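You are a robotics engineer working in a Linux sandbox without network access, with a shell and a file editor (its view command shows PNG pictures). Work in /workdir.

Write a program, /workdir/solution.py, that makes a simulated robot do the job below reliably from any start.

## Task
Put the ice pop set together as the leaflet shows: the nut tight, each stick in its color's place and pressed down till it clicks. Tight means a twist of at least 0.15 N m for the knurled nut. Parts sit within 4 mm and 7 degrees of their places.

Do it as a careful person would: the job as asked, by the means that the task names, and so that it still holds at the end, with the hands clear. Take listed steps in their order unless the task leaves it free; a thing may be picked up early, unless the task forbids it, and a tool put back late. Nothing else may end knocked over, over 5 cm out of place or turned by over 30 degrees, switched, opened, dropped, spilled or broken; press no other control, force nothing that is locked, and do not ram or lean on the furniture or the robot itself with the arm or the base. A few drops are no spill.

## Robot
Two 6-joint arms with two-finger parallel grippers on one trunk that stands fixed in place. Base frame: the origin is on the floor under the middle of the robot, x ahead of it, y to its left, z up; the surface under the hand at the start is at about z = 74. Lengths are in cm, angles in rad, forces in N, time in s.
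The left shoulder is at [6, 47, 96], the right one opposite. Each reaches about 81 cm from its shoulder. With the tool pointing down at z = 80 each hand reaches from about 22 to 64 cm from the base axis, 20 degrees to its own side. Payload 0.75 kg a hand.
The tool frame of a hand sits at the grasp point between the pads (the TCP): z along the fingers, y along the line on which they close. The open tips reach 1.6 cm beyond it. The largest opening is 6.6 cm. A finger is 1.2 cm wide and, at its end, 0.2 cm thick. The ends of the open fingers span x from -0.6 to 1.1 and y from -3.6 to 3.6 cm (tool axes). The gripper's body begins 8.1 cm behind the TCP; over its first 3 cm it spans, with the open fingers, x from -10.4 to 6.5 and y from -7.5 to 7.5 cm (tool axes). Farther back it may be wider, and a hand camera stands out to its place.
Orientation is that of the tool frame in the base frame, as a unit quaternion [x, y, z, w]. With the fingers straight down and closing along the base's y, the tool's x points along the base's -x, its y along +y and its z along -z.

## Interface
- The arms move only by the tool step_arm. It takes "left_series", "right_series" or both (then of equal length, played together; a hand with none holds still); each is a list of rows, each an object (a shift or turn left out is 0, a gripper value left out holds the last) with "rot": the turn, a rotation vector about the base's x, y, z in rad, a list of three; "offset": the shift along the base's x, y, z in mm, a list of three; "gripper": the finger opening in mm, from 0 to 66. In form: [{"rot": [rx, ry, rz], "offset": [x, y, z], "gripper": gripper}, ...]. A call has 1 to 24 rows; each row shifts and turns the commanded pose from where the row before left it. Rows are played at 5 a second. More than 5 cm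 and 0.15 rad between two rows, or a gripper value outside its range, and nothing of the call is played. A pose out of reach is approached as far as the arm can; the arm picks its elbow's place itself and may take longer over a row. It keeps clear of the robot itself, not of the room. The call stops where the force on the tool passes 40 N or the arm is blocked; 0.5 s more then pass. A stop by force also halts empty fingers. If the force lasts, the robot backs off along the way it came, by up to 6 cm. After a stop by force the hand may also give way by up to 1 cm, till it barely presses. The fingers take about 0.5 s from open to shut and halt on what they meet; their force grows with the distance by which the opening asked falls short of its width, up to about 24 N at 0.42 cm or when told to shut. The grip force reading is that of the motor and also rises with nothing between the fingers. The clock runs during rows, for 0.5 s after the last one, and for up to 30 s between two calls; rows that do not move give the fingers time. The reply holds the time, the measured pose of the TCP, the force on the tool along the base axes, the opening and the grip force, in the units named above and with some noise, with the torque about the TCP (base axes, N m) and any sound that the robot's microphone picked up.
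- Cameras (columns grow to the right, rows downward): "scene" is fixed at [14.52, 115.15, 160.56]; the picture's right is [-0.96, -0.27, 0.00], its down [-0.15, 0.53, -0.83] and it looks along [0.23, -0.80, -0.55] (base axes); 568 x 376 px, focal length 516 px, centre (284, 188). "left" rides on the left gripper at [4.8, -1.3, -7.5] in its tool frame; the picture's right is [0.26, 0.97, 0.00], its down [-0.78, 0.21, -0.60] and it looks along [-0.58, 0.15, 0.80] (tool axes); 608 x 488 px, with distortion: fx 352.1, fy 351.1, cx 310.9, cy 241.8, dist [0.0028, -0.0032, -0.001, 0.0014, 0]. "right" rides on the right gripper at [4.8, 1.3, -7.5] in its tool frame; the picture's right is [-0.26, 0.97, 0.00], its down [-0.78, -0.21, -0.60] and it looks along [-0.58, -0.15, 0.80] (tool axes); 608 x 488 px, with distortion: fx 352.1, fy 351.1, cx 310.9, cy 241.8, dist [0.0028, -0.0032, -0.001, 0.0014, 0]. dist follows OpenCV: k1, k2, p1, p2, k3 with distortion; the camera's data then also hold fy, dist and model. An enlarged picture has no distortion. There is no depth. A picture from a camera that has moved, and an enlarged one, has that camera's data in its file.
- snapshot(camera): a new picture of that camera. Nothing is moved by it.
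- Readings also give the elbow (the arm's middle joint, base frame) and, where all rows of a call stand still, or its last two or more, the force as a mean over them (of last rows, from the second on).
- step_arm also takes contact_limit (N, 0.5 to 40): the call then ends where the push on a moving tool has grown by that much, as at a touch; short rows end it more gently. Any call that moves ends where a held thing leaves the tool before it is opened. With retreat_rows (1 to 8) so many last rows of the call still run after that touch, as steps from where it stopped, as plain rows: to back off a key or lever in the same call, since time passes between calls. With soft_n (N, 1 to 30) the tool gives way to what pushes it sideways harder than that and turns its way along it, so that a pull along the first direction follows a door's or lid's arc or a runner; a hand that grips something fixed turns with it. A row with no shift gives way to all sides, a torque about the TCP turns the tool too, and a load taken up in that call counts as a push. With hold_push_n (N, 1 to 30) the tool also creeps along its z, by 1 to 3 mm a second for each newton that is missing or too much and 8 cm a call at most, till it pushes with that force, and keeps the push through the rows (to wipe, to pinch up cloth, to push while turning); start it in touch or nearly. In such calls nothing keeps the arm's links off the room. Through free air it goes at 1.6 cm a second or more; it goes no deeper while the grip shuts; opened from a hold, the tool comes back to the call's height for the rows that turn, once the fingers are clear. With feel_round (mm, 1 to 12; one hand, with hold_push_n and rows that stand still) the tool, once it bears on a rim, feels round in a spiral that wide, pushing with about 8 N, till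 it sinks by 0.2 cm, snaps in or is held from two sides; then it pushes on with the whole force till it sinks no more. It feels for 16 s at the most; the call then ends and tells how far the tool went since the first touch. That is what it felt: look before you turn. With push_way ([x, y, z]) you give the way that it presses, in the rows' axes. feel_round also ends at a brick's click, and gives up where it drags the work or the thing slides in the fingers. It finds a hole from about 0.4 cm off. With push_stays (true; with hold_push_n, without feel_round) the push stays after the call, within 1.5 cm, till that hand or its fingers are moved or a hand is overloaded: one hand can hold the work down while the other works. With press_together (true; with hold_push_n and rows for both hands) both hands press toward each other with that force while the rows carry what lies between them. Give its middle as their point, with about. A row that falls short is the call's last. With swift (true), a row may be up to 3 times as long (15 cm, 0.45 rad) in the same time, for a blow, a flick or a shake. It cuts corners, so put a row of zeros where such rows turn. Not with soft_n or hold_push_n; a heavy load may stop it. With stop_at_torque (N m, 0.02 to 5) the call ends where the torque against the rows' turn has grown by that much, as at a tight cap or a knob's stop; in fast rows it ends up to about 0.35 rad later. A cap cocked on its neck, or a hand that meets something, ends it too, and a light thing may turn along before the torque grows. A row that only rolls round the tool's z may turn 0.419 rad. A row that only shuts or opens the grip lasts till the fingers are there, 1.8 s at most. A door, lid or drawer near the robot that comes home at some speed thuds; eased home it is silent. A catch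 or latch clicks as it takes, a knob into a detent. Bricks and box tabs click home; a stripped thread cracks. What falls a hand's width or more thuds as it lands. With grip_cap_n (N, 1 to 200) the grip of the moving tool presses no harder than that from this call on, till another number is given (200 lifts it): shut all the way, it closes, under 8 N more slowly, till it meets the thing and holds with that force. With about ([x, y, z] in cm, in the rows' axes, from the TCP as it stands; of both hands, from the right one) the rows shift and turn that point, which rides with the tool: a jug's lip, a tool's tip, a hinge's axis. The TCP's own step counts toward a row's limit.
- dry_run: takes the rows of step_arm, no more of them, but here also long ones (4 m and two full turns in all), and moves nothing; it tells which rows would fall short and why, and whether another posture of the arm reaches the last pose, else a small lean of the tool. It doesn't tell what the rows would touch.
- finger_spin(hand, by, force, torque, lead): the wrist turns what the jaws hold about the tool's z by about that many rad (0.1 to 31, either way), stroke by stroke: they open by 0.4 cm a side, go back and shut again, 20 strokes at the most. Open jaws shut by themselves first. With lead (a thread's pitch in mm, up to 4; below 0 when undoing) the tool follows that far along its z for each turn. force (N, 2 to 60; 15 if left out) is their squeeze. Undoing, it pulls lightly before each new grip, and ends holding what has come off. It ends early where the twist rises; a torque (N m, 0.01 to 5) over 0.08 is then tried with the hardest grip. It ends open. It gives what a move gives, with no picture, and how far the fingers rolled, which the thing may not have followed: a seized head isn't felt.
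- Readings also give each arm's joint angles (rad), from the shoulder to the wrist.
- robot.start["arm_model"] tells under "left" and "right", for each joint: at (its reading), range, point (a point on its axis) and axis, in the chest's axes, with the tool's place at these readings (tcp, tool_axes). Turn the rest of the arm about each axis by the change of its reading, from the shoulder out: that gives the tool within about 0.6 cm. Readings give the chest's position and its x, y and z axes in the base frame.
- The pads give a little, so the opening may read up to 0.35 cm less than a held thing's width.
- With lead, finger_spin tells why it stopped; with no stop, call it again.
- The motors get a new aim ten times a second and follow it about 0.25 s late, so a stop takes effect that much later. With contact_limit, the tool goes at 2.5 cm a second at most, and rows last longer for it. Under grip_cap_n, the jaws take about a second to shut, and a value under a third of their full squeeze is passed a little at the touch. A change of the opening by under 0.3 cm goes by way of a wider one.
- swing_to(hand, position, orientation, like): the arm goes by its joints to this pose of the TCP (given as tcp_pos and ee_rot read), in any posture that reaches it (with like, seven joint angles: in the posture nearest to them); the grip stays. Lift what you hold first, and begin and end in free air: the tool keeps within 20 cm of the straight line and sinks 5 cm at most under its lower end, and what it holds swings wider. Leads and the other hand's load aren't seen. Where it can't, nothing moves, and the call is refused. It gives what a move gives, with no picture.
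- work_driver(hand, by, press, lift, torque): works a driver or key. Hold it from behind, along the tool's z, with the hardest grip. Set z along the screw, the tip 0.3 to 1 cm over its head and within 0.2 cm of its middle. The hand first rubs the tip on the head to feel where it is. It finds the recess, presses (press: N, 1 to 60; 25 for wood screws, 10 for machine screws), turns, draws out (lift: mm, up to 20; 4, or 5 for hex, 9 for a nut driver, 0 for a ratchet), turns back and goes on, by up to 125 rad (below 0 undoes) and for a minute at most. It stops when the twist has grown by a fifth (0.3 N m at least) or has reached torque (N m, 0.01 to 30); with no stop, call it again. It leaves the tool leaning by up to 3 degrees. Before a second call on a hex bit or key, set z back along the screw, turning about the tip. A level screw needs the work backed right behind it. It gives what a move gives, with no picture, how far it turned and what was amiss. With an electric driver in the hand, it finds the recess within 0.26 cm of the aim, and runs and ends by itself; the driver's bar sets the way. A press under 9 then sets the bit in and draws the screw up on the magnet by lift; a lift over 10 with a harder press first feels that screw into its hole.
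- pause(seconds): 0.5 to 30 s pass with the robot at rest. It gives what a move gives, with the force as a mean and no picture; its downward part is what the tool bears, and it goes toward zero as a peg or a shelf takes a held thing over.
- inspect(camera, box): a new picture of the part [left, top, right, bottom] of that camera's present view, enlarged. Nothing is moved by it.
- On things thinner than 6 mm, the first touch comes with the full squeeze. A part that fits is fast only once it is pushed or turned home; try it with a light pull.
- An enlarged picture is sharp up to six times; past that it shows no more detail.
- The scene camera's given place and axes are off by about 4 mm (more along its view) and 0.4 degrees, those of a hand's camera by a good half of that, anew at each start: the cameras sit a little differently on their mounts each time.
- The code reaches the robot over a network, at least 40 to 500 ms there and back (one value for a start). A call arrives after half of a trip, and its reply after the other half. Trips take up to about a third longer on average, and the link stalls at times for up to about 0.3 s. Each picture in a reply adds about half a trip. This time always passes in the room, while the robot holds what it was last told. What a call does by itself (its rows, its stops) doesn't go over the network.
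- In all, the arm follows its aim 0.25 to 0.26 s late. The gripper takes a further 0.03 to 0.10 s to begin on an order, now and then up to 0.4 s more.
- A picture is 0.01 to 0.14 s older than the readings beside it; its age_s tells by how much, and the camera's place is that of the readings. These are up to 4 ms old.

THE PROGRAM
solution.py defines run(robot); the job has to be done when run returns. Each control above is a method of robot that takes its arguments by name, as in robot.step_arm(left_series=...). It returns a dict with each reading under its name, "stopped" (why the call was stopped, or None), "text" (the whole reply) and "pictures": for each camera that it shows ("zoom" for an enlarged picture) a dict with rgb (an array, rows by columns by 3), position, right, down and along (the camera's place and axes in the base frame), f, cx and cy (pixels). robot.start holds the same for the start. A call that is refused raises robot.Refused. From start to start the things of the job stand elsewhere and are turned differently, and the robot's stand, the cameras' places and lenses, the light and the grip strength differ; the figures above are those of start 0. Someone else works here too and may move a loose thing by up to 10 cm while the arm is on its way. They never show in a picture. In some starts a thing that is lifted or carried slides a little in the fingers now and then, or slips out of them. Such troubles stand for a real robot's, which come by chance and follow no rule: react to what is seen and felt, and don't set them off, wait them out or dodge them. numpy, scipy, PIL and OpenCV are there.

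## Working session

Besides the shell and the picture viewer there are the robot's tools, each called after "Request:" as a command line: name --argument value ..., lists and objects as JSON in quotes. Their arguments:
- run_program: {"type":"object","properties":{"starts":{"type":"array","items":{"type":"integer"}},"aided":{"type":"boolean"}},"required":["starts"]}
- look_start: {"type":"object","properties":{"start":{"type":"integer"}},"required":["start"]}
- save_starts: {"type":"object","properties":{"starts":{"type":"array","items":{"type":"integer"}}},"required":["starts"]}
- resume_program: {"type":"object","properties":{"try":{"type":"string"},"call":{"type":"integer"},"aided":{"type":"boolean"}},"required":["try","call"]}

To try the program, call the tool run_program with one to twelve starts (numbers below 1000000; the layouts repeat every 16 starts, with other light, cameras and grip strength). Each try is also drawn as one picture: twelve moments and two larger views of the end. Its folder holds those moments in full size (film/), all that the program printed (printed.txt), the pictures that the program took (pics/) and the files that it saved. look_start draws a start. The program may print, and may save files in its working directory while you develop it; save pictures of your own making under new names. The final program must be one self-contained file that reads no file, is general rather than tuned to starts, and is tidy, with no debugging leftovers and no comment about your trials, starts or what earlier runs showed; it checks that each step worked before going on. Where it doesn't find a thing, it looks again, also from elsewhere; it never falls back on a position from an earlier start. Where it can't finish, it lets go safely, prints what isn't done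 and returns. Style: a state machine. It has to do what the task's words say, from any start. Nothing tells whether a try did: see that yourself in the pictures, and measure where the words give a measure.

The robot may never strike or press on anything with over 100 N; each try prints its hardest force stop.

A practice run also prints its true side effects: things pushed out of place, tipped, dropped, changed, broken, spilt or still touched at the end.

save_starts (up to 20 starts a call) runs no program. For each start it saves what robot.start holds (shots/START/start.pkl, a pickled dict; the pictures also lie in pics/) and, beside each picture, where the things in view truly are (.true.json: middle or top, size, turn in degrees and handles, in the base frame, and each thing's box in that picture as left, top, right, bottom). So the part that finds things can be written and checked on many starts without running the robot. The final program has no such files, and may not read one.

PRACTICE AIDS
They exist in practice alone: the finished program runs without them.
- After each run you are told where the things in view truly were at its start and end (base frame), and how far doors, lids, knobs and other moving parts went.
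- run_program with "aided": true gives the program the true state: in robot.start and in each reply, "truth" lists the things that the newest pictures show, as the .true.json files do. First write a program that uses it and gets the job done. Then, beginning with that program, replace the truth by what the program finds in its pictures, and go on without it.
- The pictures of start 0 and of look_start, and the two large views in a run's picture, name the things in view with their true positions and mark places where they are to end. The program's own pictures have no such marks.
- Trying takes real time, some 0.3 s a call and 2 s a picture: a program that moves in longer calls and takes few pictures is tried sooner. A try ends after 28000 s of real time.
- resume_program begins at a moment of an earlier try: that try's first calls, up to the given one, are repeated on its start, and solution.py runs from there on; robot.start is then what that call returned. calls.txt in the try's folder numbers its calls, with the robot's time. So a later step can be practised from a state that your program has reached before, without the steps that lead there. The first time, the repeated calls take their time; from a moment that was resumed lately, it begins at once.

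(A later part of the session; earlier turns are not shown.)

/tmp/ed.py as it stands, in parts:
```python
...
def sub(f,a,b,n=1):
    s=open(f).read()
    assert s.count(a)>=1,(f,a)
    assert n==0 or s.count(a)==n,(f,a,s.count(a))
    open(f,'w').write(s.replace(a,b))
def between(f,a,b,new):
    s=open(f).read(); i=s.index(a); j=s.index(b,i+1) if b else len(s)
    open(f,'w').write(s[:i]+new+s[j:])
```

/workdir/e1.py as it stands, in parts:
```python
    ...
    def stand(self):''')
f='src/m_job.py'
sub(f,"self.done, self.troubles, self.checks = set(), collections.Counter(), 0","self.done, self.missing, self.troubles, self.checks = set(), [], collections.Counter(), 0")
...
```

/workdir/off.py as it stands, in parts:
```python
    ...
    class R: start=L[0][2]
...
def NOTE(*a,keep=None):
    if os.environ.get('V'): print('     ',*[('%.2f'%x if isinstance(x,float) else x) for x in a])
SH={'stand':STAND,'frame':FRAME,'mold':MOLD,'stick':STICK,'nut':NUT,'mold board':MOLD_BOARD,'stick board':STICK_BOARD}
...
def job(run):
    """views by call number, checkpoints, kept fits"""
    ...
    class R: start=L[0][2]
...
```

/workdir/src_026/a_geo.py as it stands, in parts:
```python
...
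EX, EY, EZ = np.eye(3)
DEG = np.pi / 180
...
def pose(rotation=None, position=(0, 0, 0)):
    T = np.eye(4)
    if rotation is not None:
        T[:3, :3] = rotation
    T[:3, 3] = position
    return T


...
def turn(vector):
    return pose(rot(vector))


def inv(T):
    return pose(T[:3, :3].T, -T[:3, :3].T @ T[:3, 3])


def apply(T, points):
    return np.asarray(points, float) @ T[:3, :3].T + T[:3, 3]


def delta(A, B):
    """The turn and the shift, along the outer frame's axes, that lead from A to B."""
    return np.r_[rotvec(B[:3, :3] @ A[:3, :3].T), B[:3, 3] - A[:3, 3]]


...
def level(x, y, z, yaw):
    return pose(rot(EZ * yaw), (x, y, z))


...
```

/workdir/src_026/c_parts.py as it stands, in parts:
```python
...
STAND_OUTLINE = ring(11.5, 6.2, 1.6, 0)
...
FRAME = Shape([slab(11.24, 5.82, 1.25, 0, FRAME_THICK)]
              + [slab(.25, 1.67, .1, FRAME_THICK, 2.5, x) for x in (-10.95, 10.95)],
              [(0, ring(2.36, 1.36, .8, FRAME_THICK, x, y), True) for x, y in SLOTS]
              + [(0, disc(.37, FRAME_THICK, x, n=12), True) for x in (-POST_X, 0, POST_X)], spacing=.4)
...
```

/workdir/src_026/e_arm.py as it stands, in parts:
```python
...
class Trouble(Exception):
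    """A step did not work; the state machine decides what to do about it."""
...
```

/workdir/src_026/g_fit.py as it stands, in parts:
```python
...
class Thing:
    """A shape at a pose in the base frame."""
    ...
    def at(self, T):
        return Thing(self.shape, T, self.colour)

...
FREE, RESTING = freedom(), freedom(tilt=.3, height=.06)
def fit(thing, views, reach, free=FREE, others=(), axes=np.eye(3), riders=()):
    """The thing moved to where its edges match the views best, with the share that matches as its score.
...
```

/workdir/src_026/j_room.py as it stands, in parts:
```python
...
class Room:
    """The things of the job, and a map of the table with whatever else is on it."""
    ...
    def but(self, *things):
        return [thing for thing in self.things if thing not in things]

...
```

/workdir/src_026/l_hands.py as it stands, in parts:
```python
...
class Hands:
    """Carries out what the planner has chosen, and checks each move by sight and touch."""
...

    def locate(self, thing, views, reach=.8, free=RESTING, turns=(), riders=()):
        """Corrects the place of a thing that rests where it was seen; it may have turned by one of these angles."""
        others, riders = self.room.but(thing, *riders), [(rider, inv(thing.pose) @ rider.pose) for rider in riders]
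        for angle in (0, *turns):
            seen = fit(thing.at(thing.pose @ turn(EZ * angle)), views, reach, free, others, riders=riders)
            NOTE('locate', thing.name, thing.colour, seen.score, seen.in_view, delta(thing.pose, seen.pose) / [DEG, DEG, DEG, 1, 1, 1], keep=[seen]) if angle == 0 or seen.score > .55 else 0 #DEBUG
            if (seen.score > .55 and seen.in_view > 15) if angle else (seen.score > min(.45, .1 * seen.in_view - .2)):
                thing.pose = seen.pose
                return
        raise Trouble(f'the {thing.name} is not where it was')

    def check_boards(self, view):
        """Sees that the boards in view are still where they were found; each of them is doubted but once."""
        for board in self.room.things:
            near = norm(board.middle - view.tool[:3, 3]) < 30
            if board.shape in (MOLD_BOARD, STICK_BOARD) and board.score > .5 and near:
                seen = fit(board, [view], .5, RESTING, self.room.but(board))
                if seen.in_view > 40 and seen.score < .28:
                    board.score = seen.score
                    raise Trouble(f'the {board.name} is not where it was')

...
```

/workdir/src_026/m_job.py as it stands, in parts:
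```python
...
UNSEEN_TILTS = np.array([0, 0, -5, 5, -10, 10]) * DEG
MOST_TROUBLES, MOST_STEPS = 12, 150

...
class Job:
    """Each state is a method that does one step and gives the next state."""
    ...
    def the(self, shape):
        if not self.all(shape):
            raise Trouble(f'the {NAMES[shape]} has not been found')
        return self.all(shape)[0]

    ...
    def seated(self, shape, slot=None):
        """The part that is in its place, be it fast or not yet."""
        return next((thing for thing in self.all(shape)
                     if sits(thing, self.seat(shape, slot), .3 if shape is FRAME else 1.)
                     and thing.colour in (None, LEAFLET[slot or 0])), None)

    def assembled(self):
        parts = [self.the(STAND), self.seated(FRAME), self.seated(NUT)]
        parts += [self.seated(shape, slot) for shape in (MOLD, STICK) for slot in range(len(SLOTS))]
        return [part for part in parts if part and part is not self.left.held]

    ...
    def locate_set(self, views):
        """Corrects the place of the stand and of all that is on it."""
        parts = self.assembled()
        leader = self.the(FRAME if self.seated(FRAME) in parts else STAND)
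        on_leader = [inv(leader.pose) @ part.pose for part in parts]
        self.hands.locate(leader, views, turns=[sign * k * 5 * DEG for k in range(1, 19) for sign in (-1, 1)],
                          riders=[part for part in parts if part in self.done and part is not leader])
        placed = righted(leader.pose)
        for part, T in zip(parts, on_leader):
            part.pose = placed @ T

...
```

```bash
cd /workdir; for s in 48 51; do echo == $s; grep -n -B8 -A8 "TROUBLE" runs/026_start$s/trace.txt | grep -v "STATE RE\|STATE SU" | cut -c1-150; done; grep -h "tighten \[" runs/02[56]_*/trace.txt | awk '{n=NF; printf "%d steps ... %s %s %s | %s %s\n", n-7, $(n-6), $(n-5), $(n-4), $(n-1), $n}'
```

```text
== 48
79-[170] load nut 0.67 5.76 [ 0.    0.01 -0.   -0.13 -0.05 -0.09] 2.15
80-[173] load nut 0.66 5.78 [ 0.   -0.01 -0.    0.07  0.06  0.05] 2.15
81-[173] locate frame 0.68 84.93 [ 0.04 -0.01  0.17  0.03  0.01 -0.04]
82-[173] stud 0.38 [-0.01 -0.    0.  ]
83-[179] peck 0 0 [-0.29  0.07 -1.16]
84-[180]   down 0.35 [-0.22  0.04 -0.9 ] 0.90 [-4.4, -3.0, 9.3]
85-[182] load nut 0.66 6.09 [ 0.   -0.   -0.   -0.05  0.04  0.01] 2.14
86-[182] locate frame 0.38 84.68 [-0.3   0.01 -2.19 -0.32 -0.25 -0.05]
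87:[182] TROUBLE the frame is not where it was
89-[186] load nut 0.74 6.09 [ 0.    0.01 -0.   -0.    0.01  0.01] 2.14
90-[190] sink nut 0.90 [0.11 0.07 1.09]
91-[191] sink nut -0.15 [-0.06  0.04 -0.08]
92-[198] again nut 0.85 [ 0.46  0.74 -0.19 -0.07 -0.02 -0.01]
94-[281] set 0.75 [ 0.17 -0.09 -0.08 -0.79 -0.25 -0.01]
95-[281] things 17
== 51
64-[138] load stand 0.81 26.52 [-0.09  0.88  0.15  0.09  0.1   0.  ] 1.54
65-[142] load stand 0.82 26.30 [ 0.15 -0.3  -0.08 -0.12 -0.03  0.05] 1.54
66-[144] sink stand 0.90 [-0.19 -0.08  0.9 ]
67-[145] sink stand -0.15 [-0.11  0.    0.1 ]
68-[152] again stand 0.69 [ 0.16 -0.13 -0.18 -0.1  -0.08  0.14]
69-[152] STATE STAND clock 283.80 cpu 93.32 MB 436
70-[152] STATE FRAME clock 283.80 cpu 93.33 MB 436
71-[156] locate stand 0.11 153.27 [-0.04 -0.07 -1.98  0.16 -0.17 -0.01]
72:[156] TROUBLE the stand is not where it was
75-[244] stock mold board 0.60 1402.25
76-[244] stock stand 0.10 371.01
77-[244] found stand 0.60 307.30 [34.41 81.   78.46]
78-[244] things 17
79-[244] STATE STAND clock 427.90 cpu 102.71 MB 436
80-[244] STATE FRAME clock 427.90 cpu 102.74 MB 436
--
277-[699] load stick 0.70 9.35 [ 2.32 -1.1  -0.07 -0.1   0.06 -0.07] 1.06
278-[702] load stick 0.67 9.19 [ 0.53 -0.19  0.18 -0.06 -0.05  0.  ] 1.05
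279-[702] locate frame 0.70 14.34 [ 0.27  0.27 -0.31 -0.01 -0.01 -0.02]
280-[708] peck 0 0 [ 0.02  0.01 -1.  ]
281-[709] step_arm >> heard: snap
282-[709] press True [ 0.21 -0.51 -0.16  0.14 -0.02 -0.01] [-2.6, -0.5, 12.6]
283-[712] STATE STICKS clock 1234.50 cpu 135.35 MB 436
284-[712] seize stick pink [ 37.34 -32.33  76.34] right blade 1.06 tilt 20.46 then 40.00 cost 1.30 [0.  0.  3.5]
285:[714] TROUBLE the stick board is not where it was
288-[802] set 0.58 [ 0.21  0.06 -0.05 -0.02  0.05 -0.08]
289-[802] stock stick board 0.03 1362.74
290-[802] stock stick 0.01 228.35
291-[802] found stick board 0.67 1396.54 [ 37.89 -20.99  77.24]
292-[802] found stick pink 0.74 203.37 [ 31.34 -34.87  75.82]
293-[802] things 17
15 steps ... 0.29 0.37 0.35] | 12.0] 0.63
14 steps ... 0.29 0.38 0.43] | 10.3] 0.63
24 steps ... 0.33 0.35 0.38] | 6.0] 0.48
14 steps ... 0.32 0.34 0.39] | 14.4] 0.51
27 steps ... 0.29 0.37 0.38] | 8.7] 0.33
12 steps ... 0.33 0.4 ] | 11.4] 0.51
19 steps ... 0.35 0.4 ] | 9.0] 0.47
31 steps ... 0.29 0.4 0.38] | 8.7] 0.16
3 steps ... 0. 0.38 0.34] | 15.2] 0.63
3 steps ... 0. 0.34 0.42] | 12.6] 0.60
19 steps ... 0.33 0.35 0.44] | 7.7] 0.43
13 steps ... 0.28 0.36 0.36] | 10.6] 0.62
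11 steps ... 0.31 0.35 0.39] | 10.8] 0.64
14 steps ... 0.29 0.35 0.36] | 11.3] 0.53
12 steps ... 0.13 0.34 0.41] | 7.1] 0.24
14 steps ... 0.28 0.41 0.33] | 15.5] 0.71
12 steps ... 0.34 0.35 0.35] | 10.7] 0.26
```

```bash
cd /workdir && grep -ho "heard: [a-z, ]*" runs/02[0-9]_*/trace.txt | sort | uniq -c; python - <<'E'
from ed import *
f='src/l_hands.py'
between(f,"        for angle in (0, *turns):","                thing.pose = seen.pose\n                return\n",'''        for retry, angle in enumerate((0, *turns)):
            guess = thing.at(thing.pose @ turn(EZ * angle))
            seen = fit(guess, views, 2.5 if retry else reach, free, others, riders=riders)
            NOTE('locate', retry, thing.name, thing.colour, seen.score, seen.in_view, delta(thing.pose, seen.pose) / [DEG, DEG, DEG, 1, 1, 1], keep=[seen]) if not retry or seen.score > .55 else 0 #DEBUG
            if (seen.score > .55 and seen.in_view > 15) if retry else (seen.score > min(.45, .1 * seen.in_view - .2)):
''')
sub(f,"Corrects the place of a thing that rests where it was seen; it may have turned by one of these angles.","Corrects the place of a thing at rest; if it is not there, it is sought nearby, turned by these angles.")
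sub('src/m_job.py',"turns=[sign * k * 5 * DEG for k in range(1, 19) for sign in (-1, 1)]","turns=sorted(np.arange(-90, 90, 5) * DEG, key=abs)")
E
python wrapl.py; cat > t61.py <<'E'
# locate_set on single recorded views, from a disturbed guess
import off; from off import *
rng=np.random.default_rng(0)
for run in sys.argv[1:]:
    g,V,P,K=job(run); ks=sorted(P); res=collections.Counter(); worst=0
    for c,w,ts in [k for k in K if k[1]=='locate' and k[2][0].shape is FRAME and k[2][0].pose[2,3]>80][::2]:
        p=P[max(k for k in ks if k<c)]; true=ts[0].pose
        J=Job.__new__(Job); J.rig=g; J.left,J.right=g.arms
        th=[Thing(SH[n],T.copy(),col) for n,T,col in p['things']]; R=J.room=Room.__new__(Room); R.things=th; J.done={t for t,d in zip(th,p['done']) if d}; J.hands=Hands(g,R)
        if not J.seated(FRAME) or c not in V.calls: continue
        F=J.the(FRAME); D=true@level(*rng.normal(size=2)*1.,0,rng.normal()*.1)@inv(F.pose)
        for t in J.assembled(): t.pose=D@t.pose
        try: J.locate_set([V[c]]); e=np.abs(apply(F.pose,STAND_OUTLINE)-apply(true,STAND_OUTLINE)).max(); res['ok' if e<.35 else 'WRONG']+=1; e>=.35 and print('  ',c,p['state'],round(e,2))
        except Trouble: res['trouble']+=1
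    print(run,dict(res),flush=True)
E
export OMP_NUM_THREADS=1; timeout 500 python t61.py 026_start48 026_start52 026_start54 > v/o1 & timeout 500 python t61.py 026_start49 026_start53 026_start55 > v/o2; wait; cat v/o1 v/o2
```

```text
    239 heard: snap
      3 heard: thud 
   182 NUT 0.93
   346 SCREW 1.87
026_start48 {'WRONG': 2, 'ok': 9, 'trouble': 3}
   265 SCREW 1.87
026_start52 {'ok': 7, 'trouble': 4, 'WRONG': 1}
026_start54 {'ok': 6, 'trouble': 5}
   703 STICKS 0.73
026_start49 {'ok': 5, 'trouble': 5, 'WRONG': 1}
026_start53 {'ok': 7, 'trouble': 4}
026_start55 {'ok': 6, 'trouble': 6}
```

```bash
cd /workdir && export OMP_NUM_THREADS=1; V=1 timeout 500 python t61.py 026_start48 026_start52 > v/o1 & V=1 timeout 500 python t61.py 026_start49 > v/o2; wait; cat v/o1 v/o2 | cut -c1-100 | grep -B2 "^   [0-9]"; cut -c1-100 v/o1 | head -24
```

```text
      locate 0 frame None 0.59 105.53 [ 0.12  0.04 -1.56 -0.36  0.1   0.04]
   182 NUT 0.93
--
      locate 7 frame None 0.71 49.37 [-0.04  0.07  4.05 -0.95  1.31 -0.01]
      locate 0 frame None 0.45 41.84 [-0.07 -0.08 -0.25  0.63  0.61  0.01]
   346 SCREW 1.87
--
      locate 0 frame None 0.15 33.54 [ 0.02  0.06  3.39 -0.09 -0.37  0.02]
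      locate 0 frame None 0.45 39.63 [-0.01 -0.08 -3.75  0.01  0.66  0.  ]
   265 SCREW 1.87
--
      locate 0 frame None 0.28 24.54 [-0.    0.02  4.14 -0.09  0.25  0.01]
      locate 0 frame None 0.52 19.88 [-0.33  0.13  0.05  0.49 -0.34  0.05]
   703 STICKS 0.73
      locate 0 frame None 0.59 105.53 [ 0.12  0.04 -1.56 -0.36  0.1   0.04]
   182 NUT 0.93
      locate 0 frame None 0.74 72.22 [ 0.07 -0.02 -2.1   0.54  0.1   0.01]
      locate 0 frame None 0.19 43.08 [-0.08 -0.1  -1.61 -0.36 -0.25 -0.  ]
      locate 7 frame None 0.71 49.37 [-0.04  0.07  4.05 -0.95  1.31 -0.01]
      locate 0 frame None 0.45 41.84 [-0.07 -0.08 -0.25  0.63  0.61  0.01]
   346 SCREW 1.87
      locate 0 frame None 0.19 53.53 [-0.1   0.13  2.83 -0.07 -0.18  0.03]
      locate 0 frame None 0.39 68.06 [-0.2  -0.11 -0.17  0.16 -0.64 -0.  ]
      locate 1 frame None 0.72 66.69 [ 0.   -0.05  1.8   0.56 -0.73  0.01]
      locate 0 frame None 0.32 80.49 [ 0.03 -0.02  0.55 -0.41  0.37 -0.02]
      locate 1 frame None 0.69 88.13 [ 0.02  0.03  0.73 -1.08  0.3  -0.01]
      locate 0 frame None 0.27 54.53 [ 0.   -0.   -1.95 -0.17 -0.02  0.  ]
      locate 4 frame None 0.57 58.00 [ 0.06 -0.03 -1.97  0.52  1.42  0.01]
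      locate 0 frame None 0.38 75.10 [ 0.05 -0.01  4.3  -0.17  0.73 -0.01]
      locate 0 frame None 0.26 54.51 [ 0.05 -0.15  1.35  0.45 -0.45  0.05]
      locate 0 frame None 0.29 24.07 [ 0.09  0.19  1.47  0.28 -0.17  0.04]
      locate 1 frame None 0.63 25.80 [-0.05  0.07  0.97  0.32 -0.99  0.02]
      locate 0 frame None 0.47 16.47 [ 0.11  0.16 -2.06 -0.28  0.52 -0.  ]
      locate 0 frame None 0.64 17.15 [ 0.05  0.02 -4.47  0.22 -0.63  0.04]
      locate 0 frame None 0.24 52.20 [ 0.02 -0.03  2.52  0.25  0.01 -0.01]
      locate 1 frame None 0.71 24.49 [ 0.1   0.09 -8.73  1.11  1.61 -0.03]
026_start48 {'WRONG': 2, 'ok': 9, 'trouble': 3}
      locate 0 frame None 0.15 76.27 [-0.05  0.02 -1.46  0.07  0.04  0.02]
```

```bash
cd /workdir && export OMP_NUM_THREADS=1; python - <<'E'
from ed import *
f='src/l_hands.py'
between(f,"    def locate(self","    def check_boards",'''    def locate(self, thing, views, reach=.8, free=RESTING, shoves=(), riders=()):
        """Corrects the place of a thing that rests where it was seen, or has moved by about one of these shoves."""
        others, riders = self.room.but(thing, *riders), [(rider, inv(thing.pose) @ rider.pose) for rider in riders]
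        seen = fit(thing, views, reach, free, others, riders=riders)
        for shove in shoves:
            if seen.score > .64:
                break
            guess = fit(thing.at(thing.pose @ shove), views, 2., free, others, riders=riders)
            if guess.score > max(seen.score + .08, .55) and guess.in_view > 15:
                NOTE('shoved', seen.score, guess.score) #DEBUG
                seen = guess
        NOTE('locate', thing.name, thing.colour, seen.score, seen.in_view, delta(thing.pose, seen.pose) / [DEG, DEG, DEG, 1, 1, 1], keep=[seen]) #DEBUG
        if seen.score < min(.45, .1 * seen.in_view - .2):
            raise Trouble(f'the {thing.name} is not where it was')
        thing.pose = seen.pose

''')
sub('src/m_job.py',"turns=sorted(np.arange(-90, 90, 5) * DEG, key=abs)","shoves=SHOVES")
sub('src/m_job.py',"MOST_TROUBLES, MOST_STEPS =","""# How the set may have slid or turned on the table under the hand's work.
SHOVES = [level(x, y, 0, yaw * DEG) for yaw in (0, -6, 6) for x in (0, -1.3, 1.3) for y in (0, -1.3, 1.3)]
SHOVES += [turn(EZ * sign * yaw * DEG) for yaw in range(10, 91, 5) for sign in (-1, 1)]
MOST_TROUBLES, MOST_STEPS =""")
sub('t61.py',"level(*rng.normal(size=2)*1.,0,rng.normal()*.1)","level(*rng.normal(size=2)*S,0,rng.normal()*.1*S)")
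sub('t61.py',"rng=np","S=float(os.environ.get('S',1)); rng=np")
sub('t61.py',"[::2]:","[::2 if S>.5 else 1]:")
E
python wrapl.py; time (timeout 560 python t61.py 026_start48 026_start52 026_start54 026_start49 026_start53 026_start55 > v/o1 & S=.05 timeout 560 python t61.py 026_start48 026_start51 026_start56 025_start41 025_start42 025_start44 025_start46 024_start37 024_start38 024_start32 024_start35 020_start24 > v/o2; wait); cat v/o1 v/o2
```

```text
   182 NUT 0.93
026_start48 {'WRONG': 1, 'ok': 11, 'trouble': 2}
026_start52 {'ok': 9, 'trouble': 3}
026_start54 {'ok': 7, 'trouble': 4}
026_start49 {'ok': 6, 'trouble': 5}
026_start53 {'ok': 8, 'trouble': 3}
   380 MOLDS 0.37
026_start55 {'ok': 7, 'trouble': 4, 'WRONG': 1}
   182 NUT 0.92
026_start48 {'ok': 26, 'WRONG': 1, 'trouble': 1}
026_start51 {'ok': 21, 'trouble': 3}
026_start56 {'ok': 20, 'trouble': 2}
025_start41 {'ok': 23, 'trouble': 5}
025_start42 {'ok': 21, 'trouble': 2}
025_start44 {'ok': 19, 'trouble': 5}
025_start46 {'ok': 22, 'trouble': 1}
024_start37 {'ok': 25, 'trouble': 4}
024_start38 {'ok': 21, 'trouble': 4}
real	9m20.029s
user	11m31.407s
sys	0m1.771s
```

```bash
cd /workdir && ls && cat fin.sh mk.sh && wc -l src/*.py && diff -r src src_026 | head -200
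```

```text
e1.py
ed.py
exp
fin.sh
ld.py
lst.py
m2.py
m3.py
m4.py
m5.py
m6.py
m7.py
m8.py
m9.py
measure.py
mk.sh
mv.py
off.py
pics
r13.sh
r6.sh
runs
shots
solution.py
src
src_016
src_019
src_020
src_021
src_024
src_026
st.py
start0
t1.py
t10.py
t11.py
t12.py
t13.py
t14.py
t15.py
t16.py
t2.py
t20.py
t21.py
t22.py
t23.py
t24.py
t25.py
t26.py
t27.py
t28.py
t29.py
t3.py
t30.py
t31.py
t32.py
t33.py
t34.py
t35.py
t36.py
t37.py
t38.py
t39.py
t4.py
t40.py
t41.py
t42.py
t43.py
t44.py
t45.py
t46.py
t47.py
t48.py
t49.py
t5.py
t50.py
t51.py
t52.py
t53.py
t54.py
t55.py
t56.py
t57.py
t58.py
t59.py
t6.py
t60.py
t61.py
t7.py
t8.py
t9.py
truecam.py
v
wrapl.py
cat src/*.py | grep -v '#DEBUG$' > solution.py; python -c "import solution"; wc -l solution.py
# mk.sh [limit] [stop state] [resume run] [call]
cat src/*.py exp/rec.py exp/main.py > solution.py; echo "LIMIT=${1:-80}; STOP='${2:-}'; RESUME=('${3:-}',${4:-0})" >> solution.py; python -c "import solution"
    82 src/a_geo.py
   130 src/b_shape.py
    33 src/c_parts.py
    56 src/d_kin.py
   234 src/e_arm.py
   123 src/f_view.py
   144 src/g_fit.py
   128 src/h_calib.py
   262 src/i_find.py
   130 src/j_room.py
   306 src/k_grasp.py
   311 src/l_hands.py
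   563 src/m_job.py
  2502 total
diff -r src/l_hands.py src_026/l_hands.py
83,84c83,84
<     def locate(self, thing, views, reach=.8, free=RESTING, shoves=(), riders=()):
<         """Corrects the place of a thing that rests where it was seen, or has moved by about one of these shoves."""
---
>     def locate(self, thing, views, reach=.8, free=RESTING, turns=(), riders=()):
>         """Corrects the place of a thing that rests where it was seen; it may have turned by one of these angles."""
86,97c86,92
<         seen = fit(thing, views, reach, free, others, riders=riders)
<         for shove in shoves:
<             if seen.score > .64:
<                 break
<             guess = fit(thing.at(thing.pose @ shove), views, 2., free, others, riders=riders)
<             if guess.score > max(seen.score + .08, .55) and guess.in_view > 15:
<                 NOTE('shoved', seen.score, guess.score) #DEBUG
<                 seen = guess
<         NOTE('locate', thing.name, thing.colour, seen.score, seen.in_view, delta(thing.pose, seen.pose) / [DEG, DEG, DEG, 1, 1, 1], keep=[seen]) #DEBUG
<         if seen.score < min(.45, .1 * seen.in_view - .2):
<             raise Trouble(f'the {thing.name} is not where it was')
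<         thing.pose = seen.pose
---
>         for angle in (0, *turns):
>             seen = fit(thing.at(thing.pose @ turn(EZ * angle)), views, reach, free, others, riders=riders)
>             NOTE('locate', thing.name, thing.colour, seen.score, seen.in_view, delta(thing.pose, seen.pose) / [DEG, DEG, DEG, 1, 1, 1], keep=[seen]) if angle == 0 or seen.score > .55 else 0 #DEBUG
>             if (seen.score > .55 and seen.in_view > 15) if angle else (seen.score > min(.45, .1 * seen.in_view - .2)):
>                 thing.pose = seen.pose
>                 return
>         raise Trouble(f'the {thing.name} is not where it was')
diff -r src/m_job.py src_026/m_job.py
12,14d11
< # How the set may have slid or turned on the table under the hand's work.
< SHOVES = [level(x, y, 0, yaw * DEG) for yaw in (0, -6, 6) for x in (0, -1.3, 1.3) for y in (0, -1.3, 1.3)]
< SHOVES += [turn(EZ * sign * yaw * DEG) for yaw in range(10, 91, 5) for sign in (-1, 1)]
96c93
<         self.hands.locate(leader, views, shoves=SHOVES,
---
>         self.hands.locate(leader, views, turns=[sign * k * 5 * DEG for k in range(1, 19) for sign in (-1, 1)],
```

```bash
cd /workdir && cat t61.py
```

```text
# locate_set on single recorded views, from a disturbed guess
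import off; from off import *
S=float(os.environ.get('S',1)); rng=np.random.default_rng(0)
for run in sys.argv[1:]:
    g,V,P,K=job(run); ks=sorted(P); res=collections.Counter(); worst=0
    for c,w,ts in [k for k in K if k[1]=='locate' and k[2][0].shape is FRAME and k[2][0].pose[2,3]>80][::2 if S>.5 else 1]:
        p=P[max(k for k in ks if k<c)]; true=ts[0].pose
        J=Job.__new__(Job); J.rig=g; J.left,J.right=g.arms
        th=[Thing(SH[n],T.copy(),col) for n,T,col in p['things']]; R=J.room=Room.__new__(Room); R.things=th; J.done={t for t,d in zip(th,p['done']) if d}; J.hands=Hands(g,R)
        if not J.seated(FRAME) or c not in V.calls: continue
        F=J.the(FRAME); D=true@level(*rng.normal(size=2)*S,0,rng.normal()*.1*S)@inv(F.pose)
        for t in J.assembled(): t.pose=D@t.pose
        try: J.locate_set([V[c]]); e=np.abs(apply(F.pose,STAND_OUTLINE)-apply(true,STAND_OUTLINE)).max(); res['ok' if e<.35 else 'WRONG']+=1; e>=.35 and print('  ',c,p['state'],round(e,2))
        except Trouble: res['trouble']+=1
    print(run,dict(res),flush=True)
```

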